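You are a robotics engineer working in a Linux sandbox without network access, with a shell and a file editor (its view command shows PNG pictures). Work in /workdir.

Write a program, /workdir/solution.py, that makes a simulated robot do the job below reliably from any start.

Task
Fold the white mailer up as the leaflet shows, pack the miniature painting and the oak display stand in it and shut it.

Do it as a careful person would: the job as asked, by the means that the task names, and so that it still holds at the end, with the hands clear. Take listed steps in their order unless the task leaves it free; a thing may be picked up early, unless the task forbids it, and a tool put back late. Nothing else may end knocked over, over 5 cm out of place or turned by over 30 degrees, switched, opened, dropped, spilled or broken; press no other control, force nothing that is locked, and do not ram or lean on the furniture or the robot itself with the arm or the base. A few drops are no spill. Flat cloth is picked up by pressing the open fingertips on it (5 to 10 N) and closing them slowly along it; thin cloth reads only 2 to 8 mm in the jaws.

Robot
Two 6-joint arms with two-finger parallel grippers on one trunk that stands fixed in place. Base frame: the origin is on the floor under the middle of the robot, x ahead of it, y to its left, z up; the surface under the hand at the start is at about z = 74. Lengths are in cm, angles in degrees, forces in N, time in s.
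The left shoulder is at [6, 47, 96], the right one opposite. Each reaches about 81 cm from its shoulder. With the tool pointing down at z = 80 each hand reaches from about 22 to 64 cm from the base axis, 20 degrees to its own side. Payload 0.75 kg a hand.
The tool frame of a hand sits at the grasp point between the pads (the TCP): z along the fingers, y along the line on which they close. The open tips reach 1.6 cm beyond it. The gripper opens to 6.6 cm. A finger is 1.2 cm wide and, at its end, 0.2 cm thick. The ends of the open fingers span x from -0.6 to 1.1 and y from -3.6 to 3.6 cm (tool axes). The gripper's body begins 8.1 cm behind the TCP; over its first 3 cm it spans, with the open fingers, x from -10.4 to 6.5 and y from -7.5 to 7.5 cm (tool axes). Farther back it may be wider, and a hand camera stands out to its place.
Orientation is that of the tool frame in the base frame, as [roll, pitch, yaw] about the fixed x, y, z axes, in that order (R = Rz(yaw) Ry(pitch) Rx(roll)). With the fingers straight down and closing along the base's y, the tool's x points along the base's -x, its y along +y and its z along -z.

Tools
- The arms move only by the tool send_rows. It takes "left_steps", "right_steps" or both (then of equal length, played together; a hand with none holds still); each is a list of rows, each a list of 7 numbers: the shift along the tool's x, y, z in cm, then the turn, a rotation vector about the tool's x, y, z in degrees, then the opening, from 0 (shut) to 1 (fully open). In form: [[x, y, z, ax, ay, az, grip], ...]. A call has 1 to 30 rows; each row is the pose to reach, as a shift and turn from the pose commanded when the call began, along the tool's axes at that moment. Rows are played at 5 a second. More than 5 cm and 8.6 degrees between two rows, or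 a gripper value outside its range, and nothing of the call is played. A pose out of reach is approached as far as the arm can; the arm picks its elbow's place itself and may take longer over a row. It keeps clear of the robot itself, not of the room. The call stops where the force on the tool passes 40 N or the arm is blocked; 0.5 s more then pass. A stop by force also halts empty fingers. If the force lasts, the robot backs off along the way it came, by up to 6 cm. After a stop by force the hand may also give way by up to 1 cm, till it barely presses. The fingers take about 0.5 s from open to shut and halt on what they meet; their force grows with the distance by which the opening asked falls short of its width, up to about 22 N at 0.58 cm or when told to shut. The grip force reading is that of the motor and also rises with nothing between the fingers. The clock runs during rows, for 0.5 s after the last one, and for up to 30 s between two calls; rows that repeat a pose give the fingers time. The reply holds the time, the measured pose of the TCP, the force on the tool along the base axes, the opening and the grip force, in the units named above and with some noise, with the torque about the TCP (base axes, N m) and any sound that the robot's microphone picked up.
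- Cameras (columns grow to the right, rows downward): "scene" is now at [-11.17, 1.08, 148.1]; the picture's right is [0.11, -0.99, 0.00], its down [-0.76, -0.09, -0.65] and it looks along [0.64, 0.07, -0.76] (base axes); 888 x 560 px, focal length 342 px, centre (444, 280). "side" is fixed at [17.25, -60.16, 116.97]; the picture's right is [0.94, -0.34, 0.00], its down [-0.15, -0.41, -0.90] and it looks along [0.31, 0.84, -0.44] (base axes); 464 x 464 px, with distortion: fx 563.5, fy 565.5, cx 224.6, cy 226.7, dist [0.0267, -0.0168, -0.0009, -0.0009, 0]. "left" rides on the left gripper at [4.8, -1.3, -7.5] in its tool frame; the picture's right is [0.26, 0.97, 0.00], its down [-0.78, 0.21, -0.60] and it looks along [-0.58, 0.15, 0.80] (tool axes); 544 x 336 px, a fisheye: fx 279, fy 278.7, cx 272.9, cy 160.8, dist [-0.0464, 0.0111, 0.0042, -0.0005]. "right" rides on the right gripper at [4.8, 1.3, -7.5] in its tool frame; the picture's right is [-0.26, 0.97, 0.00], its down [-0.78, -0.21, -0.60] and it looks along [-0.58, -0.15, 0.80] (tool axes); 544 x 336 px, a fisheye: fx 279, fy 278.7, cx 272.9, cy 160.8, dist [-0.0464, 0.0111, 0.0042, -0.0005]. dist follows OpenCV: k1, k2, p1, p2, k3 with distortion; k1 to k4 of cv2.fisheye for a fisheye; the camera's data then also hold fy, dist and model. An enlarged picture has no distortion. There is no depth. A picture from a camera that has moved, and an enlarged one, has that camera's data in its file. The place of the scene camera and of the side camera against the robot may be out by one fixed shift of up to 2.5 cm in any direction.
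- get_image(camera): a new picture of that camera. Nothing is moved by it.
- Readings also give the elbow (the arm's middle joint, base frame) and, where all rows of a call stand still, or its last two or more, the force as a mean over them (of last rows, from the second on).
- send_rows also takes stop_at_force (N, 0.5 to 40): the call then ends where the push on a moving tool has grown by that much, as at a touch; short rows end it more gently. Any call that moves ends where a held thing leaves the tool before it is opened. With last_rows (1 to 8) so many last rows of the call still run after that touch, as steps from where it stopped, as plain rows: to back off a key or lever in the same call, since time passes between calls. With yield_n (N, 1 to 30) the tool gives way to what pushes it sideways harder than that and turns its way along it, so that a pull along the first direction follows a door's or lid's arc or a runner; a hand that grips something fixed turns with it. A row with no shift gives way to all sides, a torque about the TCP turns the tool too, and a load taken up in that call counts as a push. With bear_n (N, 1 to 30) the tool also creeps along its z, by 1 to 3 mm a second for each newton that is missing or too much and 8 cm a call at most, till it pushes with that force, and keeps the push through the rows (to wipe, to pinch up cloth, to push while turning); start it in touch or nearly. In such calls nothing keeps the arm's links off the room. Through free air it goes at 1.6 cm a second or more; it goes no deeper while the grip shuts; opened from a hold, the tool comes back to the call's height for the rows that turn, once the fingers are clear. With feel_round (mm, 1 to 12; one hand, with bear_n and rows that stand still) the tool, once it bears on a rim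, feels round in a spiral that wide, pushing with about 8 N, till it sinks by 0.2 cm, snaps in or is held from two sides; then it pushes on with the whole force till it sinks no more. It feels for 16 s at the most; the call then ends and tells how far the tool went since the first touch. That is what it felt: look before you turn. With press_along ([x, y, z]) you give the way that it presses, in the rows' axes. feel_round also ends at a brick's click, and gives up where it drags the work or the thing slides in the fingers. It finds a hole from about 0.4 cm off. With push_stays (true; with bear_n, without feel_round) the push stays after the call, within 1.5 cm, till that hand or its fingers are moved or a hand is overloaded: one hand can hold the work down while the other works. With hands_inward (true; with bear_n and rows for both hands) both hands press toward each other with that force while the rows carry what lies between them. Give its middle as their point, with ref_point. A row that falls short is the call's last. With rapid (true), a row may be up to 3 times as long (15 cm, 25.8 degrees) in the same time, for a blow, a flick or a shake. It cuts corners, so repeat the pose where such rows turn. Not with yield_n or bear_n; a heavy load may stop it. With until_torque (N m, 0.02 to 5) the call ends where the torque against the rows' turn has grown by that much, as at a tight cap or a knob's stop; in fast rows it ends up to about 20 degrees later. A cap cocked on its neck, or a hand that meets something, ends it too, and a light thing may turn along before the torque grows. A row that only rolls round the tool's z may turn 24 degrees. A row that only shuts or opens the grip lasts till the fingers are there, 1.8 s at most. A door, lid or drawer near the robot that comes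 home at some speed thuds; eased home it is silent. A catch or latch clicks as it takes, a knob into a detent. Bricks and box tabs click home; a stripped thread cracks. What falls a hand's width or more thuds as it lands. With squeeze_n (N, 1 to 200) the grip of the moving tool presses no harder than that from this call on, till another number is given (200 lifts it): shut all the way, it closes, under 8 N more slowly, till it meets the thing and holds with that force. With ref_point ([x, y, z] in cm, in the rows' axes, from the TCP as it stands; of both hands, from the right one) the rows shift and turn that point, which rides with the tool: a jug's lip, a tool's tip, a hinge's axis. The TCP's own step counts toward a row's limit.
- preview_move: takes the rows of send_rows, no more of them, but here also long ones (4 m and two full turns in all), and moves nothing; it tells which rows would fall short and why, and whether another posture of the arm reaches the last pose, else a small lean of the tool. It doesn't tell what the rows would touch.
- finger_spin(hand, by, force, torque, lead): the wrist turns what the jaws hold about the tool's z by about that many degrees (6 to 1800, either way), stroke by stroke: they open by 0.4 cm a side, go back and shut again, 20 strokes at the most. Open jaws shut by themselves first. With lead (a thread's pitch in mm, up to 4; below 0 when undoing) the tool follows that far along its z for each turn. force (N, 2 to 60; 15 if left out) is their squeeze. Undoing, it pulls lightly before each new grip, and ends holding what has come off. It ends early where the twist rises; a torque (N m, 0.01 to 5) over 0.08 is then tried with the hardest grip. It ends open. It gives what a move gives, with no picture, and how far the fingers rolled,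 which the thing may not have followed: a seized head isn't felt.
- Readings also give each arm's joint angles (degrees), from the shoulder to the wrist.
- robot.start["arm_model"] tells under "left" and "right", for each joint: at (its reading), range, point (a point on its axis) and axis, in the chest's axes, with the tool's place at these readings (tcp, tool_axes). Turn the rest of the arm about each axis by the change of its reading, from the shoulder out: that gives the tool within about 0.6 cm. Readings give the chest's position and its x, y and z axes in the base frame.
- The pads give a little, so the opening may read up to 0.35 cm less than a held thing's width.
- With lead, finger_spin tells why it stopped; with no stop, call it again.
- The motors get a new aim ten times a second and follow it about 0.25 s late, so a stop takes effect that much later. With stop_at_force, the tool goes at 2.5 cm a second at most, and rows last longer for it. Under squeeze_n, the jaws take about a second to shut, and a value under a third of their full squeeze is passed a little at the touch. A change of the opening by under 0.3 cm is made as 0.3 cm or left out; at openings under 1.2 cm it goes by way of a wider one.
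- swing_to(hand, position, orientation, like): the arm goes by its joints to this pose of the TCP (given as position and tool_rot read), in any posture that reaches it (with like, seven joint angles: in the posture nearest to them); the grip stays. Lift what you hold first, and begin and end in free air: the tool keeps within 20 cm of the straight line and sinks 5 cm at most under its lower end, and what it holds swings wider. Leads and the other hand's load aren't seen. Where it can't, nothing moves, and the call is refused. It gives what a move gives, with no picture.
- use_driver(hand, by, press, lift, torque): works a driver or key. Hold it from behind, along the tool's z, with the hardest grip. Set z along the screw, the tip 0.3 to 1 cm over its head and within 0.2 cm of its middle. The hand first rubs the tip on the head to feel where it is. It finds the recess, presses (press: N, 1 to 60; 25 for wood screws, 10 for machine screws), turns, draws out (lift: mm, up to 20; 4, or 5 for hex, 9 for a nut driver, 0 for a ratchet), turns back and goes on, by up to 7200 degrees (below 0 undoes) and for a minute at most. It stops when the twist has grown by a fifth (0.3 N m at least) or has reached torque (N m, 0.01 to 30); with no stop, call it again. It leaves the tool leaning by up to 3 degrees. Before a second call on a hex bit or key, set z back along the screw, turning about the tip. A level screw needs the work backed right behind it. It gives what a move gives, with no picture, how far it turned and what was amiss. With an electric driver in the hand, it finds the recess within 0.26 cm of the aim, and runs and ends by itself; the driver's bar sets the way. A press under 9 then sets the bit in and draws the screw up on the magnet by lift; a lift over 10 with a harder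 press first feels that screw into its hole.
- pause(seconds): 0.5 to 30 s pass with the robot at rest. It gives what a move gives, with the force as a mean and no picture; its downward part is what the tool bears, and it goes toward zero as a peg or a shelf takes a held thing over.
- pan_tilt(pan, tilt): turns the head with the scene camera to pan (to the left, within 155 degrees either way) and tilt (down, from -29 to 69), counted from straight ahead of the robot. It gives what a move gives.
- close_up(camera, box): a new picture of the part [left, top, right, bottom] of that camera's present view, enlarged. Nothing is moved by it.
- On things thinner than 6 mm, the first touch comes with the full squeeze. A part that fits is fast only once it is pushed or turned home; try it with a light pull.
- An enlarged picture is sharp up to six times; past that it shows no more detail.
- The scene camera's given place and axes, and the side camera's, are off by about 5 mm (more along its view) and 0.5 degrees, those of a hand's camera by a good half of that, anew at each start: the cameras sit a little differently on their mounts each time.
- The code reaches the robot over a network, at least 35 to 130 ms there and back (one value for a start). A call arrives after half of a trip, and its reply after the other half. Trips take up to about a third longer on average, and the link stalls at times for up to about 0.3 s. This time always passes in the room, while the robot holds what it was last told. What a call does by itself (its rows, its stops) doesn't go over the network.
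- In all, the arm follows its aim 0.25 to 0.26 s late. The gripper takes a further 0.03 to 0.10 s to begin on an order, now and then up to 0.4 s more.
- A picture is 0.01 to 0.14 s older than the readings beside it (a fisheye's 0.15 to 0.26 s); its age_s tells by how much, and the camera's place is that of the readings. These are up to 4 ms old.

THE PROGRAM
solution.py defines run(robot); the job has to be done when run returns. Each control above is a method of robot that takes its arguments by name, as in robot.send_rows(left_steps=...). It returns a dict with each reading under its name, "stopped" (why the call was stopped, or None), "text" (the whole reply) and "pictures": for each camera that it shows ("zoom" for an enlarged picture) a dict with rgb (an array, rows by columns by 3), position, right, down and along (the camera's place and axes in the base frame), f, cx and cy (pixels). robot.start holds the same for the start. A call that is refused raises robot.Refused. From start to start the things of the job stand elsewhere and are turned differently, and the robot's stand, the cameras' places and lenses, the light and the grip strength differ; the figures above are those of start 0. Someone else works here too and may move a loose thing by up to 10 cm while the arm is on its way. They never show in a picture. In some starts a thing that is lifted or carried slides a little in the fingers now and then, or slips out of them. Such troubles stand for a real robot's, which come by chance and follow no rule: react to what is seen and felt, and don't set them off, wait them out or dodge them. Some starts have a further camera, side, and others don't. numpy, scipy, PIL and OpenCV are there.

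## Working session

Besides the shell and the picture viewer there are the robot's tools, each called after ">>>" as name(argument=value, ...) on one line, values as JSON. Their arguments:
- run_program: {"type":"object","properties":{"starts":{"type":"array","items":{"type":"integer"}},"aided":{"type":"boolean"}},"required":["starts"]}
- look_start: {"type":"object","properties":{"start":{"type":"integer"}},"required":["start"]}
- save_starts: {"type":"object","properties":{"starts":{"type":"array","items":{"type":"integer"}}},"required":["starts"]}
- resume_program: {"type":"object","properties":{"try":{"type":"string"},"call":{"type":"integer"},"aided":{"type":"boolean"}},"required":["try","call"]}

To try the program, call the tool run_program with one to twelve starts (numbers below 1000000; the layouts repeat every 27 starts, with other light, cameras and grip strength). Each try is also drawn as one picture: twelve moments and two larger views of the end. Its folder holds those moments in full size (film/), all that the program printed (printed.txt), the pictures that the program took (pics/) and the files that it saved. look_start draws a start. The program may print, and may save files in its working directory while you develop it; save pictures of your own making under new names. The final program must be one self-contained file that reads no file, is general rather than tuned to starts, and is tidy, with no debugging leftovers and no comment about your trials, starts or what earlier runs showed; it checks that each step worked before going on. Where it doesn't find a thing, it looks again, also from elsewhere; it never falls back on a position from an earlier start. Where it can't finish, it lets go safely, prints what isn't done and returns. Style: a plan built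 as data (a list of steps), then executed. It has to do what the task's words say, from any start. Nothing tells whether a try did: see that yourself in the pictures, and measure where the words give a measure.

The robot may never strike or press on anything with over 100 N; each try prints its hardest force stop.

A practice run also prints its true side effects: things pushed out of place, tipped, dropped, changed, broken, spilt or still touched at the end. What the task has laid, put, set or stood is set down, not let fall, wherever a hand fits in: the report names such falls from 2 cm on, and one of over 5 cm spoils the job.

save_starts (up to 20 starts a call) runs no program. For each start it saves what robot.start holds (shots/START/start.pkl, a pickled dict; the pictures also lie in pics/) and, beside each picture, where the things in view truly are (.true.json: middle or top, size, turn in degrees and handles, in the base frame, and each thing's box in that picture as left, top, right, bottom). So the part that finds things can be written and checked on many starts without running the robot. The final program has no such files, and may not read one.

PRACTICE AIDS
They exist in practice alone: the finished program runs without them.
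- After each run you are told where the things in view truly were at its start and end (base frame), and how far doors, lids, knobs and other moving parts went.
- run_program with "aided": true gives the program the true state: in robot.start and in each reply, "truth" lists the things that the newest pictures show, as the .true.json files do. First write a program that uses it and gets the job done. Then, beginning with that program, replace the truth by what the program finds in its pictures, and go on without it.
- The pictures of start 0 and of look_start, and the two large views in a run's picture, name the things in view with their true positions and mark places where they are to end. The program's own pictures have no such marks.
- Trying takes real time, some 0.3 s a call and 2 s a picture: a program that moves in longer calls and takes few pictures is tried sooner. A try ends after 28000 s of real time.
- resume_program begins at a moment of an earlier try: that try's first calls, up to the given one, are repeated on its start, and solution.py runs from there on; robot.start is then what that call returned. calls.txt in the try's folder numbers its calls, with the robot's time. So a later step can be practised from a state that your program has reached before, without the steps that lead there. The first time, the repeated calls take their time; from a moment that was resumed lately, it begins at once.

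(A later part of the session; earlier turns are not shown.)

```bash
cd /workdir && for s in 0 1 2; do echo "--- $s"; sed -n '/== 11/,/# Try\|== 12/p' runs/062_start$s/log.txt | grep -vE "land:|touched|hold:|rise:|aside:" | cut -c1-175; done
```

```text
--- 0
== 11 fold and lock the left side t=691
695 drag:14 l -13.13,-2.13,7.87 m0.1,0.1,0.1 gap0.0 g17 F-10,-10,3 | r 12.85,-1.95,7.73 m0.1,-0.1,0.3 gap3.03 g0 F11,-10,2 
  look#54 left ok 60 0.28 err 0.03,0.03,-0.03,0.00,0.01,0.21 at 38.42,4.04,-89.14 off -0.1,-0.4,-0.1
700 drag:17 l -13.02,-1.86,0.34 m0.0,-0.1,-0.0 gap0.0 g17 F-4,-5,15 | r 12.96,-2.05,0.24 m0.0,0.0,0.1 gap0.0 g14 F-4,1,17 
701 drag:19 l -13.01,-1.54,0.35 m0.0,-0.5,-0.1 gap0.0 g18 F10,15,2 | r 13.05,-1.63,0.28 m-0.0,-0.4,0.0 gap0.0 g14 F-11,13,1 box 38.1,4.3,-89
702 drag:20 l -13.03,-2.07,0.35 m0.0,-0.4,-0.1 gap0.0 g17 F9,12,-1 | r 13.08,-2.08,0.27 m-0.1,-0.3,0.0 gap0.0 g14 F-10,14,1 box 37.6,4.3,-89
702 drag:21 l -13.06,-1.87,0.36 m0.1,-0.1,-0.1 gap0.0 g18 F-10,-11,5 | r 12.94,-2.03,0.29 m0.1,0.0,0.0 gap0.0 g14 F10,-10,5 
  look#55 scene ok 347 0.90 err 0.00,-0.00,0.00,0.01,0.00,0.01 at 37.58,4.00,-89.35 off -0.0,-0.4,-0.3 f=73/73 b=70/68 lid=-0/-1
  look#56 left ok 45 0.32 err 0.30,0.35,0.04,-0.01,-0.11,0.17 at 37.40,3.79,-89.39 off -0.2,-0.6,-0.4
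720 brace:7 r 9.33,0.97,1.82 m-0.0,0.0,-0.0 gap3.6 g0 F12,-6,7 
721 brace:9 r 9.23,3.84,1.82 m0.1,0.1,-0.0 gap3.6 g0 F11,-7,7 f=89
723 grip:2 r 8.85,3.83,1.78 m0.1,0.1,0.0 gap0.2 g22 F13,-7,6 box 37.8,4.2,-90 RbE=89
725 brace:11 r 8.86,3.46,1.15 m0.1,0.1,0.1 gap0.2 g22 F5,-5,9 b=79
726 brace:9 r 9.32,3.83,1.48 m-0.0,0.1,0.3 gap3.6 g0 F-12,8,-9 RbE=81
728 grip:2 r 9.07,3.78,1.71 m-0.1,0.1,0.1 gap0.2 g22 F13,-5,1 box 37.8,4.0,-90 RbE=89
730 brace:11 r 9.08,3.61,1.23 m-0.1,-0.0,0.0 gap0.2 g22 F10,-7,11 b=84
  look#57 scene ok 262 0.68 err -0.04,0.01,-0.01,-0.00,0.00,-0.18 at 37.91,3.62,-90.20 off 0.0,-0.4,-0.2 f=89/90 b=87/85 lid=-2/-1
740 raise_side:5 l -23.24,-1.94,6.79 m0.1,0.1,0.1 gap0.0 g17 F0,6,6 
  look#58 left ok 72 0.44 err -0.06,-0.09,0.08,-0.19,-0.22,-0.04 at 37.93,3.63,-90.24 off 0.0,-0.4,-0.2 Lin=22/22
743 raise_side:8 l -22.59,-1.81,0.94 m-0.1,0.0,-0.0 gap0.0 g16 F-4,-10,8 
749 raise_side:9 l -6.26,-1.81,9.65 m-0.1,0.0,-0.0 gap0.0 g17 F-11,-9,4 box 38.0,4.1,-90 LbE=89 LfE=89 Lin=43 Lout=87 Ltop=9
751 raise_side:10 l -21.14,-1.80,7.47 m-0.1,-0.0,-0.0 gap0.0 g17 F4,11,-6 Lin=24 Lout=41 Ltop=1
754 roll_side:9 l -17.47,-1.02,5.43 m0.1,-0.2,0.0 gap2.99 g0 F-1,-8,7 LbE=84 LfE=86
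758 roll_side:11 l -6.34,-1.41,6.37 m-0.6,0.2,0.1 gap4.17 g0 F-11,-7,6 b=85 LbE=90 LfE=90 Lin=47 Lout=90 Ltop=53
759 roll_side:11 l -6.25,-1.47,4.59 m-0.3,0.3,0.3 gap3.62 g1 F-12,-7,5 Lin=55 Lout=85 Ltop=76
760 roll_side:11 l -6.53,-1.38,2.88 m0.1,0.2,0.4 gap3.35 g0 F-11,-7,6 Lin=58 Lout=89 Ltop=95
762 roll_side:11 l -6.18,-1.24,1.53 m-0.0,0.0,0.1 gap3.35 g0 F-11,-7,6 Lin=60 Ltop=97
763 grip:2 l -8.91,-1.07,1.58 m-0.1,-0.1,-0.1 gap0.83 g22 F11,7,-9 box 38.0,4.2,-91 Lin=110 Ltop=70
765 roll_side:17 l -8.89,-1.09,1.56 m-0.1,-0.1,-0.5 gap0.83 g22 F-8,-5,24 
  wait Lin=105 Ltop=75
769 roll_side:17 l -8.88,-1.07,1.48 m-0.1,-0.1,-0.4 gap0.83 g21 F-9,-8,27 Lin=104 Ltop=77
  ! pause ['heard: click, click']
  wait Lin=100 Ltop=80
773 roll_side:22 l -9.03,-1.15,1.39 m0.1,-0.1,0.1 gap2.53 g0 F1,3,-6 box 38.0,4.2,-90 b=87
774 roll_side:24 l -10.96,-5.21,10.68 m-0.0,-0.0,0.3 gap6.54 g0 F13,9,-5 
776 unbrace:2 r 8.83,3.21,0.93 m-0.0,-0.0,0.3 gap2.99 g0 F-2,3,-4 RbE=81
778 unbrace:3 r 8.68,0.73,8.82 m0.1,-0.1,0.4 gap2.99 g0 F1,-0,-9 
  look#59 scene ok 264 0.83 err 0.02,-0.07,-0.00,0.01,0.00,-0.06 at 37.99,3.81,-90.65 off -0.0,-0.4,-0.7 f=89/90 b=89/88 lid=-2/-1 Lout=91/90
== 12 fold and lock the right side t=783
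--- 1
== 11 fold and lock the left side t=598
  look#45 left ok 39 0.26 err -0.09,0.06,-0.03,-0.10,-0.04,0.62 at 37.10,4.22,-89.50 off -0.2,-0.1,-0.5
612 brace:7 r 9.28,0.33,1.81 m0.0,-0.0,-0.0 gap3.57 g0 F13,-6,8 
614 brace:9 r 9.17,3.87,1.90 m0.1,0.0,-0.1 gap3.57 g0 F12,-9,8 f=90
616 grip:2 r 8.99,3.99,1.84 m0.0,-0.1,-0.0 gap0.21 g23 F11,-6,5 RbE=90
618 brace:11 r 8.96,3.85,1.58 m0.0,-0.3,-0.3 gap0.21 g20 F12,-8,14 b=74 f=92
619 brace:9 r 9.42,3.73,1.48 m-0.1,0.2,0.3 gap3.6 g0 F-16,8,-11 f=90 RbE=81 RfE=81
620 grip:2 r 9.03,3.94,1.86 m-0.0,-0.0,-0.1 gap0.21 g18 F14,-6,6 RbE=90 RfE=86
623 brace:11 r 8.93,3.85,1.63 m0.1,-0.3,-0.4 gap0.21 g21 F12,-8,15 b=77 f=92
  look#46 scene ok 250 0.65 err -0.00,0.01,-0.00,-0.01,0.01,0.00 at 37.10,4.29,-88.86 off -0.2,-0.1,0.1 f=91/92 b=78/77 lid=2/-0
631 brace:17 r 8.94,3.78,1.60 m0.2,-0.3,-0.3 gap0.21 g21 F-4,3,26 box 37.3,4.4,-88
  look#47 scene ok 251 0.65 err 0.00,0.01,-0.00,-0.01,0.01,0.00 at 37.10,4.30,-88.77 off -0.2,-0.1,-0.8 f=91/92 b=77/77 lid=2/-0
632 brace:17 r 8.98,3.76,1.60 m0.1,-0.3,-0.3 gap0.21 g20 F2,0,29 
635 raise_side:5 l -23.27,-1.94,6.76 m0.1,0.1,0.1 gap0.0 g3 F-1,3,6 
  look#48 left ok 74 0.42 err -0.27,-0.02,-0.03,0.21,-0.51,0.18 at 37.09,4.33,-88.77 off -0.2,-0.1,-0.8 Lin=21/21
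638 raise_side:8 l -22.49,-1.88,0.97 m-0.2,0.1,-0.1 gap0.0 g4 F-3,-7,8 
643 raise_side:9 l -6.33,-1.67,9.83 m-0.0,-0.1,-0.2 gap0.0 g3 F-9,-7,3 LbE=88 LfE=89 Lin=42 Lout=86 Ltop=9
646 raise_side:10 l -21.12,-1.97,7.43 m-0.1,0.2,0.0 gap0.0 g4 F6,10,-9 Lin=25 Lout=40 Ltop=1
648 roll_side:9 l -17.36,-1.07,5.55 m-0.1,-0.1,-0.1 gap2.97 g0 F-2,-6,8 LbE=81 LfE=88
653 roll_side:11 l -6.49,-1.34,6.39 m-0.4,0.1,0.1 gap4.14 g0 F-11,-6,5 box 37.3,4.4,-89 LbE=93 LfE=91 Lin=49 Lout=90 Ltop=46
654 roll_side:11 l -5.86,-1.25,5.15 m-0.7,0.0,-0.3 gap3.57 g1 F-8,-5,10 LbE=95 LfE=105 Lin=68 Ltop=50
655 roll_side:11 l -6.04,-1.22,3.52 m-0.4,0.0,-0.2 gap3.3 g1 F-8,-5,8 Lin=89 Ltop=52
656 roll_side:11 l -5.92,-1.01,2.22 m-0.3,-0.2,-0.6 gap3.39 g4 F-12,-5,13 LfE=100 Lin=99 Ltop=50
658 grip:2 l -8.19,-1.16,1.84 m-0.8,-0.0,-0.3 gap2.25 g17 F10,3,4 box 37.3,4.5,-88 LbE=91 LfE=90 Lin=114 Ltop=48
664 roll_side:17 l -8.86,-1.16,1.56 m-0.1,-0.0,-0.5 gap0.87 g18 F-7,-6,24 b=80 Lin=122 Ltop=56
  wait Ltop=58
668 roll_side:17 l -8.88,-1.15,1.53 m-0.1,-0.1,-0.4 gap0.84 g17 F-14,-10,26 Lin=121
  wait 
671 roll_side:17 l -8.87,-1.08,1.45 m-0.1,-0.1,-0.3 gap0.84 g17 F-5,-5,32 
  wait Ltop=60
675 roll_side:22 l -8.99,-1.22,1.37 m0.0,0.0,0.1 gap2.55 g1 F3,3,-8 Lin=115 Ltop=56
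677 roll_side:24 l -10.90,-5.21,10.69 m-0.1,-0.0,0.2 gap6.6 g0 F11,7,-6 LfE=88 Lin=72 Lout=52 Ltop=34
679 unbrace:2 r 8.98,3.71,1.56 m0.2,-0.2,-0.3 gap3.0 g0 F-5,2,-0 box 38.2,4.5,-85 f=79 RbE=81 RfE=78
680 unbrace:3 r 9.14,1.07,9.08 m0.0,-0.2,0.2 gap3.0 g0 F4,-0,-9 f=75
  look#49 scene ok 257 0.80 err -0.33,-0.11,-0.00,0.01,0.00,0.74 at 37.97,4.42,-85.09 off -0.2,-0.1,-0.1 f=75/75 b=81/80 lid=2/-0 Lout=52/51
# Try 1 to fold and lock the left side: the left outer is at 52 degrees
--- 2
== 11 fold and lock the left side t=655
  look#47 left ok 37 0.25 err 0.15,0.44,0.01,0.41,-0.15,0.25 at 37.74,3.50,-89.73 off -0.7,0.0,0.3
670 brace:7 r 9.15,0.44,1.99 m0.1,-0.1,-0.2 gap3.64 g0 F12,-6,6 
672 brace:9 r 9.14,3.70,1.83 m0.2,0.2,-0.0 gap3.64 g0 F12,-8,6 f=90
674 grip:2 r 8.73,3.76,1.85 m0.3,0.1,-0.0 gap0.2 g33 F2,-5,6 box 38.4,3.3,-91 RbE=88
676 brace:11 r 8.62,3.58,1.55 m0.4,0.0,-0.3 gap0.23 g20 F11,-9,14 b=72 f=92
678 brace:9 r 9.30,3.73,1.55 m-0.0,0.2,0.2 gap3.61 g0 F-15,7,-10 RbE=79 RfE=73
679 grip:2 r 8.89,3.69,1.86 m0.1,0.2,-0.1 gap0.26 g14 F6,-6,4 RbE=86 RfE=79
682 brace:11 r 8.79,3.51,1.52 m0.2,0.1,-0.3 gap0.21 g20 F7,-7,15 box 38.4,3.2,-92 b=78 RbE=89
  look#48 scene ok 246 0.63 err 0.00,0.03,-0.01,-0.01,-0.00,-0.00 at 37.86,3.54,-91.11 off -0.5,0.2,0.9 f=92/92 b=79/78 lid=1/-0
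690 brace:17 r 8.72,3.63,1.51 m0.2,0.1,-0.3 gap0.2 g20 F0,-0,24 
  look#49 scene ok 240 0.62 err -0.00,0.03,-0.00,-0.01,-0.00,-0.00 at 37.87,3.54,-91.11 off -0.5,0.2,0.9 f=92/92 b=78/78 lid=1/-0
692 brace:17 r 8.76,3.63,1.51 m0.2,0.1,-0.3 gap0.21 g20 F7,-6,33 
695 raise_side:5 l -23.37,-1.86,6.77 m0.2,0.1,0.1 gap0.0 g13 F-0,4,6 
  look#50 left ok 60 0.37 err 0.07,-0.15,0.17,0.29,-0.24,0.18 at 37.86,3.56,-91.10 off -0.5,0.3,0.9 Lin=21/22
698 raise_side:8 l -22.72,-1.91,0.84 m0.1,0.1,0.1 gap0.0 g12 F-4,-7,7 
704 raise_side:9 l -6.27,-1.81,9.88 m-0.1,0.0,-0.3 gap0.0 g12 F-10,-9,4 LbE=87 LfE=89 Lin=53 Lout=80 Ltop=10
706 raise_side:10 l -21.20,-1.86,7.60 m-0.0,0.1,-0.2 gap0.0 g12 F5,11,-9 Lin=28 Lout=37 Ltop=1
708 roll_side:9 l -17.39,-1.35,5.46 m-0.0,0.2,-0.0 gap3.03 g0 F-3,-9,7 LbE=85
713 roll_side:11 l -6.41,-1.31,6.39 m-0.5,0.1,0.1 gap4.26 g0 F-12,-7,9 LbE=92 Lin=59 Lout=90 Ltop=41
715 roll_side:11 l -5.99,-1.07,5.27 m-0.6,-0.1,-0.4 gap3.49 g0 F-9,-3,10 LbE=94 LfE=112 Lin=77
716 roll_side:11 l -6.10,-0.96,3.98 m-0.4,-0.2,-0.7 gap3.3 g3 F-10,-7,12 LfE=106 Lin=94 Ltop=44
717 roll_side:11 l -6.03,-0.89,2.13 m-0.2,-0.3,-0.5 gap3.34 g4 F-14,-8,12 LfE=99 Lin=105 Ltop=46
719 grip:2 l -8.19,-1.03,1.82 m-0.8,-0.2,-0.3 gap2.38 g17 F13,9,2 box 38.4,3.3,-91 LbE=91 LfE=92 Lin=114
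726 roll_side:17 l -8.97,-1.07,1.49 m-0.0,-0.1,-0.4 gap0.85 g19 F-3,-2,25 b=80 LfE=90 Lin=122 Ltop=57
  wait 
730 roll_side:17 l -8.98,-1.07,1.46 m0.0,-0.1,-0.4 gap0.82 g18 F-15,-12,26 Ltop=59
  wait Lin=120
733 roll_side:17 l -8.94,-1.04,1.41 m-0.0,-0.2,-0.3 gap0.82 g18 F-0,2,34 
  wait 
737 roll_side:22 l -8.97,-1.11,1.54 m0.0,-0.1,-0.0 gap2.53 g0 F11,10,-6 Lin=115 Ltop=55
739 roll_side:24 l -10.74,-5.27,10.69 m-0.2,0.0,0.3 gap6.6 g0 F12,8,-6 LfE=88 Lin=72 Lout=52 Ltop=34
741 unbrace:2 r 8.94,3.68,1.33 m0.0,0.0,-0.1 gap3.01 g0 F-10,4,-2 box 40.4,2.4,-95 f=78 LfE=85 RbE=80 RfE=75
743 unbrace:3 r 9.10,0.84,8.97 m-0.1,0.3,0.3 gap3.01 g0 F3,-1,-7 f=73
  look#51 scene ok 255 0.79 err -0.79,-0.08,-0.00,-0.00,-0.00,1.56 at 39.89,2.77,-94.60 off -0.5,0.3,0.4 f=72/73 b=80/80 lid=1/-0 Lout=50/51
# Try 1 to fold and lock the left side: the left outer is at 50 degrees
```

```bash
cd /workdir && sed -n '/# Try 1 to fold and lock/,/# Try 2/p' runs/062_start1/log.txt | cut -c1-175; echo ---3;  sed -n '/== 11/,/== 12/p' runs/062_start3/log.txt | grep -vE "land:|touched|hold:|rise:|aside:|withdraw" | cut -c1-175 | head -60
```

```text
# Try 1 to fold and lock the left side: the left outer is at 52 degrees
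  look#50 scene ok 260 0.81 err 0.00,-0.00,0.00,0.01,0.00,-0.00 at 37.97,4.41,-85.11 off -0.2,-0.1,-0.1 f=75/75 b=81/80 lid=1/-0 Lout=52/51
693 hold:4 l -3.47,-2.20,9.12 m-0.1,0.0,-0.1 gap0.0 g19 F-12,-8,4 
  look#51 left ok 38 0.43 err -0.02,0.11,0.01,-0.03,-0.04,0.84 at 37.97,4.33,-85.72 off -0.2,-0.2,-0.7
696 land:2 l -3.39,-2.11,1.43 m-0.2,-0.1,-0.1 gap0.0 g19 F2,1,6 LfE=81 Lin=82 Lout=43 Ltop=36
697 land:3 l -3.56,-2.28,0.32 m-0.0,0.1,-0.0 gap0.0 g18 F-2,-1,5 Lin=72 Lout=41 Ltop=34
  touched left 0.32 -> 0.39
698 hold:7 l -3.51,-2.22,0.34 m-0.1,0.0,-0.0 gap0.0 g19 F-3,-3,23 
702 brace:7 r 9.25,1.26,1.89 m0.0,-0.1,-0.1 gap3.54 g0 F12,-7,6 
703 brace:9 r 9.17,3.91,1.85 m0.1,-0.0,-0.0 gap3.54 g0 F12,-10,7 f=90 LfE=86
705 grip:2 r 8.91,4.00,1.89 m0.1,-0.1,-0.1 gap0.21 g25 F8,-5,7 RbE=90 RfE=83
707 brace:11 r 8.87,3.83,1.61 m0.1,-0.2,-0.4 gap0.21 g20 F11,-10,16 b=84 f=92 LfE=88
709 rise:2 l -3.59,-2.06,13.64 m-0.0,-0.1,0.4 gap0.0 g18 F0,0,-9 
713 aside:3 l -26.67,0.07,18.99 m-0.1,-0.0,0.0 gap6.6 g0 F6,13,-2 
  look#52 scene ok 162 0.50 err -0.25,0.66,-0.02,-0.03,0.01,0.47 at 38.05,4.59,-85.70 off -0.1,-0.0,-0.7 f=91/92 b=85/85 lid=1/-0
715 brace:17 r 9.07,3.74,1.59 m0.2,-0.2,-0.3 gap0.21 g20 F-4,4,25 
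  look#53 scene ok 104 0.32 err -0.16,-0.03,0.01,-0.00,-0.04,0.12 at 38.02,5.31,-85.40 off -0.3,0.7,-0.4 f=91/92 b=86/85 lid=1/-0
716 brace:17 r 9.82,3.68,1.58 m0.2,-0.3,-0.3 gap0.21 g20 F-5,3,29 
719 roll_side:9 l -17.37,-1.35,5.43 m-0.0,0.1,0.0 gap3.0 g0 F-0,3,4 
724 roll_side:11 l -6.47,-1.41,7.20 m-0.4,0.2,-0.7 gap4.05 g2 F-19,-13,20 LbE=95 Lin=67 Lout=49 Ltop=54
  ! send_rows ['stopped in row 3 (left hand): the force on the tool passed its limit at 40 N (the readings are from after the stop); the commanded pose is now the measured one
727 roll_side:11 l -8.24,-1.02,6.46 m0.0,-0.0,-0.0 gap3.54 g0 F-5,-3,1 box 38.4,4.5,-86 LbE=97 Lout=52 Ltop=52
# Try 2 to fold and lock the left side: stopped in row 3 (left hand): the force on the tool passed its limit at 40 N (the readings are from after the stop); the commanded pose
---3
== 11 fold and lock the left side t=624
  look#47 left ok 48 0.33 err 0.10,0.28,0.11,-0.22,0.22,0.78 at 37.75,3.72,-89.20 off 0.2,-0.4,-1.2
639 brace:7 r 9.23,0.82,1.83 m0.1,-0.0,-0.0 gap3.5 g0 F13,-7,7 
641 brace:9 r 9.17,3.93,1.86 m0.1,-0.0,-0.1 gap3.5 g0 F14,-9,8 f=92
643 grip:2 r 8.95,3.91,1.78 m0.0,-0.0,0.0 gap0.19 g26 F14,-7,7 RbE=89
645 brace:11 r 8.82,3.78,1.55 m0.2,-0.2,-0.3 gap0.22 g20 F10,-8,16 b=72 RbE=91
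646 brace:9 r 9.42,3.86,1.53 m-0.1,0.0,0.3 gap3.6 g0 F-14,8,-10 RbE=84
648 grip:2 r 8.90,3.95,1.98 m0.1,-0.1,-0.2 gap0.22 g18 F8,-3,2 RbE=90
650 brace:11 r 8.84,3.74,1.62 m0.2,-0.1,-0.4 gap0.22 g20 F8,-7,16 b=78
  look#48 scene ok 251 0.65 err -0.00,0.02,-0.00,-0.01,0.00,-0.01 at 37.83,3.96,-88.80 off 0.3,-0.1,-0.8 f=91/92 b=79/78 lid=1/0
658 brace:17 r 9.07,3.60,1.60 m0.2,-0.1,-0.3 gap0.22 g21 F-2,0,26 
  look#49 scene ok 252 0.65 err -0.00,0.01,-0.00,-0.01,0.00,-0.00 at 37.84,3.97,-88.80 off 0.3,-0.1,-0.8 f=91/92 b=79/78 lid=2/0
660 brace:17 r 9.13,3.59,1.60 m0.1,-0.1,-0.3 gap0.19 g20 F-6,4,29 
662 raise_side:5 l -23.31,-1.77,6.89 m0.2,-0.0,0.0 gap0.0 g16 F-0,5,5 box 37.6,4.1,-89
  look#50 left ok 61 0.34 err -0.32,-0.01,-0.07,0.10,0.04,0.12 at 37.84,4.00,-88.84 off 0.2,-0.1,0.2 Lin=22/21
665 raise_side:8 l -22.71,-2.05,0.81 m0.1,0.3,0.1 gap0.0 g16 F-3,-7,7 RfE=84
671 raise_side:9 l -6.21,-2.03,9.59 m-0.1,0.2,0.0 gap0.0 g15 F-10,-8,3 
674 raise_side:10 l -21.04,-1.80,7.48 m-0.2,-0.0,-0.0 gap0.0 g16 F5,10,-8 Lin=32 RbE=89
676 roll_side:9 l -17.42,-1.18,5.61 m0.0,-0.0,-0.2 gap3.0 g0 F-4,-5,6 
680 roll_side:11 l -6.60,-1.93,5.76 m-0.3,0.7,0.7 gap4.2 g0 F-11,-8,3 box 37.7,4.0,-90
682 roll_side:11 l -6.56,-1.84,3.98 m0.0,0.6,0.9 gap3.6 g0 F-11,-7,4 
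683 roll_side:11 l -6.71,-1.63,2.59 m0.3,0.4,0.7 gap3.31 g0 F-12,-7,4 
684 roll_side:11 l -6.37,-1.12,1.73 m0.2,-0.1,-0.1 gap3.26 g0 F-14,-7,9 
686 grip:2 l -9.12,-1.12,1.64 m0.1,-0.1,-0.1 gap0.26 g28 F9,8,-0 
688 roll_side:17 l -9.07,-1.03,1.61 m0.1,-0.2,-0.5 gap0.24 g19 F-17,-9,27 
  wait 
691 roll_side:17 l -9.02,-1.00,1.62 m0.1,-0.2,-0.5 gap0.22 g19 F-19,-12,30 LfE=85
  wait 
  ! send_rows ['stopped in row 2 (left hand): the force on the tool passed its limit at 43 N (the readings are from after the stop); the commanded pose is now the measured one
696 roll_side:17 l -9.01,-1.02,1.64 m0.0,0.0,-0.0 gap0.22 g18 F-6,-4,0 
# Try 1 to fold and lock the left side: stopped in row 2 (left hand): the force on the tool passed its limit at 43 N (the readings are from after the stop); the commanded pose
  look#51 scene ok 295 0.77 err 0.06,0.01,0.00,0.00,0.00,-0.13 at 38.66,3.91,-88.28 off 0.3,-0.1,-0.3 f=80/81 b=79/78 lid=1/0 Lout=2/0
718 drag:14 l -13.01,-1.92,7.91 m0.0,-0.1,0.1 gap0.0 g4 F-10,-9,3 | r 12.76,-1.77,8.12 m0.2,-0.2,-0.1 gap0.0 g6 F14,-12,2 
  look#52 left ok 71 0.33 err 0.04,0.20,-0.00,0.02,-0.10,-0.16 at 38.64,3.80,-88.14 off 0.2,-0.2,-0.1
722 drag:17 l -13.05,-1.98,0.32 m0.0,-0.0,-0.0 gap0.0 g5 F-10,-11,17 | r 13.02,-1.85,0.34 m-0.0,-0.2,-0.0 gap0.0 g6 F1,0,14 
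724 drag:19 l -12.89,-1.63,0.34 m-0.1,-0.4,-0.0 gap0.0 g4 F9,14,2 | r 13.21,-1.29,0.35 m-0.2,-0.7,-0.1 gap0.0 g6 F-11,14,2 box 37.8,4.0,-89
724 drag:20 l -12.98,-2.00,0.35 m-0.1,-0.4,-0.0 gap0.0 g4 F8,13,3 | r 13.16,-2.09,0.36 m-0.4,-0.6,-0.1 gap0.0 g6 F-11,14,2 box 37.2,4.1,-90
725 drag:21 l -12.97,-2.01,0.36 m-0.0,0.0,-0.1 gap0.0 g4 F-10,-12,6 | r 13.12,-2.06,0.38 m-0.1,0.1,-0.1 gap0.0 g6 F13,-12,8 
  look#53 scene ok 284 0.74 err 0.02,-0.01,0.00,-0.00,-0.00,-0.05 at 37.51,3.97,-90.26 off 0.3,-0.1,-0.3 f=80/81 b=79/78 lid=1/0
  look#54 left ok 39 0.29 err 0.10,0.58,0.07,-0.20,0.21,0.21 at 37.49,3.88,-90.55 off 0.3,-0.2,-0.5
742 brace:7 r 9.50,1.72,1.85 m-0.2,0.0,-0.1 gap3.6 g0 F14,-6,7 
744 brace:9 r 9.33,3.88,1.78 m-0.0,0.0,0.0 gap3.6 g0 F15,-9,8 f=92
745 grip:2 r 8.94,3.94,1.86 m0.1,-0.0,-0.1 gap0.24 g11 F11,-5,6 RbE=91 RfE=86
748 brace:11 r 8.93,3.77,1.56 m0.1,-0.2,-0.3 gap0.22 g21 F9,-7,13 b=83
749 brace:9 r 9.47,3.62,1.40 m-0.2,0.3,0.4 gap3.6 g0 F-15,7,-10 RbE=84
750 grip:2 r 9.05,3.90,1.71 m-0.1,0.0,0.1 gap0.22 g17 F15,-7,5 RbE=89
753 brace:11 r 9.00,3.65,1.21 m-0.0,-0.1,0.0 gap0.22 g21 F3,-5,8 b=91
  look#55 scene ok 210 0.52 err -0.12,-0.16,-0.02,0.06,0.06,0.37 at 37.59,3.96,-90.56 off 0.3,-0.1,-0.6 f=91/92 b=92/91 lid=0/0
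763 raise_side:5 l -23.08,-1.98,6.80 m-0.1,0.2,0.1 gap0.0 g8 F-1,5,4 
  look#56 left ok 62 0.32 err 0.09,0.03,0.05,0.12,-0.31,-0.28 at 37.59,3.95,-90.54 off 0.3,-0.1,-0.5 Lin=28/32
766 raise_side:8 l -22.58,-1.67,0.92 m-0.1,-0.1,-0.0 gap0.0 g9 F-4,-9,7 
772 raise_side:9 l -6.36,-1.75,9.82 m0.0,-0.0,-0.2 gap0.0 g9 F-9,-8,3 
774 raise_side:10 l -21.11,-1.76,7.61 m-0.1,-0.0,-0.2 gap0.0 g9 F4,9,-6 
776 roll_side:9 l -17.44,-1.18,5.52 m0.0,-0.0,-0.1 gap3.02 g0 F-2,-10,6 
781 roll_side:11 l -6.56,-1.65,6.12 m-0.3,0.4,0.3 gap4.03 g0 F-10,-8,4 
782 roll_side:11 l -6.48,-1.59,4.30 m-0.1,0.4,0.6 gap3.72 g0 F-12,-8,3 
783 roll_side:11 l -6.60,-1.37,2.85 m0.1,0.2,0.5 gap3.43 g0 F-11,-6,4 
785 roll_side:11 l -6.31,-1.19,1.57 m0.1,-0.0,0.1 gap3.43 g0 F-12,-7,6 
786 grip:2 l -9.05,-1.07,1.44 m0.1,-0.1,0.1 gap0.24 g23 F12,8,-0 LfE=88
788 roll_side:17 l -8.98,-1.03,1.43 m0.0,-0.2,-0.3 gap0.19 g19 F-2,-0,22 
```

```bash
cd /workdir && echo ---12;  sed -n '/== 11/,/# Try 1/p' runs/062_start12/log.txt | grep -vE "land:|touched|hold:|rise:|aside:|withdraw" | cut -c1-175 | head -30; echo ---7;  sed -n '/== 11/,/== 12/p' runs/062_start7/log.txt | grep -E "brace|raise_side|look" | cut -c1-175
```

```text
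---12
== 11 fold and lock the left side t=718
  look#58 left ok 53 0.37 err 0.11,0.31,-0.02,0.01,-0.07,-0.10 at 37.89,3.90,-88.25 off -0.3,0.1,0.7
733 brace:7 r 9.44,0.95,1.70 m-0.1,-0.2,0.1 gap3.5 g0 F13,-7,7 
735 brace:9 r 9.21,3.88,1.85 m0.1,0.0,-0.0 gap3.5 g0 F13,-10,7 f=92
737 grip:2 r 8.86,3.75,1.87 m0.1,0.1,-0.1 gap0.2 g24 F13,-7,5 RbE=89
739 brace:11 r 8.85,3.54,1.45 m0.1,0.1,-0.2 gap0.2 g24 F8,-10,13 b=75
740 brace:9 r 9.30,3.81,1.58 m-0.0,0.1,0.2 gap3.6 g0 F-15,9,-11 RbE=80
742 grip:2 r 8.90,3.74,1.76 m0.1,0.2,0.0 gap0.2 g24 F12,-7,1 RbE=89
744 brace:11 r 8.88,3.60,1.30 m0.1,0.0,-0.0 gap0.2 g24 F10,-9,13 b=81
  look#59 scene ok 236 0.61 err 0.03,0.01,-0.00,0.01,-0.00,-0.12 at 37.95,4.03,-88.71 off -0.3,0.3,0.3 f=92/92 b=83/82 lid=-1/-1
752 brace:17 r 9.02,3.63,1.21 m0.1,-0.0,0.0 gap0.2 g24 F-12,5,8 b=83
  look#60 scene ok 237 0.61 err 0.03,0.00,0.00,0.01,-0.00,-0.12 at 37.95,4.04,-88.69 off -0.2,0.3,0.3 f=92/92 b=85/83 lid=-2/-1
754 brace:17 r 9.14,3.52,1.04 m-0.0,0.1,0.2 gap0.2 g24 F8,-6,14 b=86 RbE=88
757 raise_side:5 l -23.24,-1.65,6.82 m0.1,-0.2,0.1 gap0.0 g18 F-2,4,6 b=88
  look#61 left ok 44 0.27 err -0.05,0.04,-0.04,-0.12,-0.11,0.16 at 37.96,4.03,-88.70 off -0.2,0.3,0.3 Lin=22/21
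760 raise_side:8 l -22.56,-1.85,0.93 m-0.1,0.0,-0.0 gap0.0 g17 F-4,-9,8 
765 raise_side:9 l -6.28,-1.70,9.82 m-0.1,-0.1,-0.2 gap0.0 g18 F-9,-8,6 box 38.2,2.7,-86 LfE=87 Lout=14 LW=15 RbE=92 RfE=90
768 raise_side:10 l -20.90,-1.74,7.71 m-0.3,-0.1,-0.3 gap0.0 g18 F6,10,-7 Lin=24
770 roll_side:9 l -17.36,-1.30,5.63 m-0.1,0.1,-0.2 gap3.0 g0 F-4,-9,8 
775 roll_side:11 l -6.76,-1.67,6.00 m-0.1,0.5,0.5 gap4.22 g1 F-14,-8,2 LbE=86 LfE=89 Lin=18 Lout=63
776 roll_side:11 l -6.81,-1.47,4.38 m0.3,0.3,0.5 gap3.6 g1 F-16,-9,7 Lin=16 Lout=64
  ! send_rows ['stopped in row 3 (left hand): the force on the tool passed its limit at 40 N (the readings are from after the stop); the commanded pose is now the measured one
779 roll_side:11 l -9.10,-0.33,3.91 m-0.0,-0.1,-0.0 gap3.42 g2 F0,-0,2 box 38.4,2.5,-86 Lin=23 Lout=60 Ltop=2
# Try 1 to fold and lock the left side: stopped in row 3 (left hand): the force on the tool passed its limit at 40 N (the readings are from after the stop); the commanded pose
---7
  look#54 left ok 45 0.32 err 0.02,0.32,0.02,-0.28,-0.03,-0.04 at 37.97,3.91,-89.34 off -0.2,-0.4,-0.3
670 brace:7 r 9.32,1.09,1.95 m-0.0,-0.2,-0.2 gap3.75 g0 F12,-6,6 
672 brace:9 r 9.27,3.92,1.80 m0.0,-0.0,-0.0 gap3.75 g0 F11,-8,6 box 38.3,4.3,-88 f=92
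675 brace:11 r 8.67,3.69,1.68 m0.3,-0.1,-0.4 gap0.2 g28 F7,-8,13 b=69 RbE=90
676 brace:9 r 9.42,3.81,1.36 m-0.1,0.1,0.4 gap3.58 g0 F-14,7,-10 RbE=81
680 brace:11 r 8.73,3.62,1.44 m0.3,-0.0,-0.2 gap0.2 g29 F7,-7,13 box 38.3,4.2,-89 b=73
  look#55 scene ok 214 0.56 err 0.02,0.00,0.00,0.01,-0.00,-0.10 at 38.10,4.06,-89.21 off -0.2,-0.1,-1.2 f=93/92 b=76/74 lid=-1/0
688 brace:17 r 8.93,3.40,1.30 m0.2,0.1,-0.0 gap0.2 g29 F-8,4,12 box 38.4,4.2,-89 b=76
  look#56 scene ok 211 0.55 err 0.03,0.01,-0.00,0.00,-0.00,-0.10 at 38.14,4.04,-89.54 off -0.3,-0.2,-0.5 f=92/92 b=78/76 lid=-1/0
690 brace:17 r 8.98,3.29,1.12 m0.1,0.2,0.1 gap0.2 g29 F-9,3,10 b=80
693 raise_side:5 l -23.07,-1.83,6.81 m-0.1,0.0,0.1 gap0.0 g12 F-1,3,4 b=81
  look#57 left NO 25 0.14 err -0.22,0.21,-0.08,-0.04,-0.08,-0.16 at 38.14,4.04,-89.54 off -0.4,-0.2,0.5 Lin=19/22
696 raise_side:8 l -22.55,-1.85,0.92 m-0.1,0.0,-0.0 gap0.0 g12 F-4,-7,8 box 38.5,4.2,-90
701 raise_side:9 l -6.31,-1.73,9.77 m-0.0,-0.1,-0.2 gap0.0 g12 F-8,-8,4 b=84 LbE=88 LfE=89 Lin=48 Lout=82 Ltop=11
704 raise_side:10 l -21.07,-1.90,7.56 m-0.1,0.1,-0.1 gap0.0 g12 F4,9,-5 f=90 Lin=26 Lout=38 Ltop=1
729 unbrace:2 r 9.44,3.42,0.85 m-0.3,0.0,0.4 gap3.0 g0 F-3,2,-3 box 39.0,3.9,-91 RbE=81
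731 unbrace:3 r 9.29,0.87,9.05 m-0.2,-0.0,0.2 gap3.0 g0 F1,1,-10 
  look#58 scene ok 238 0.73 err -0.40,-0.01,0.00,0.01,-0.01,0.80 at 38.86,3.64,-92.18 off -0.1,-0.3,-1.2 f=89/90 b=90/89 lid=-1/0 Lout=90/90
```

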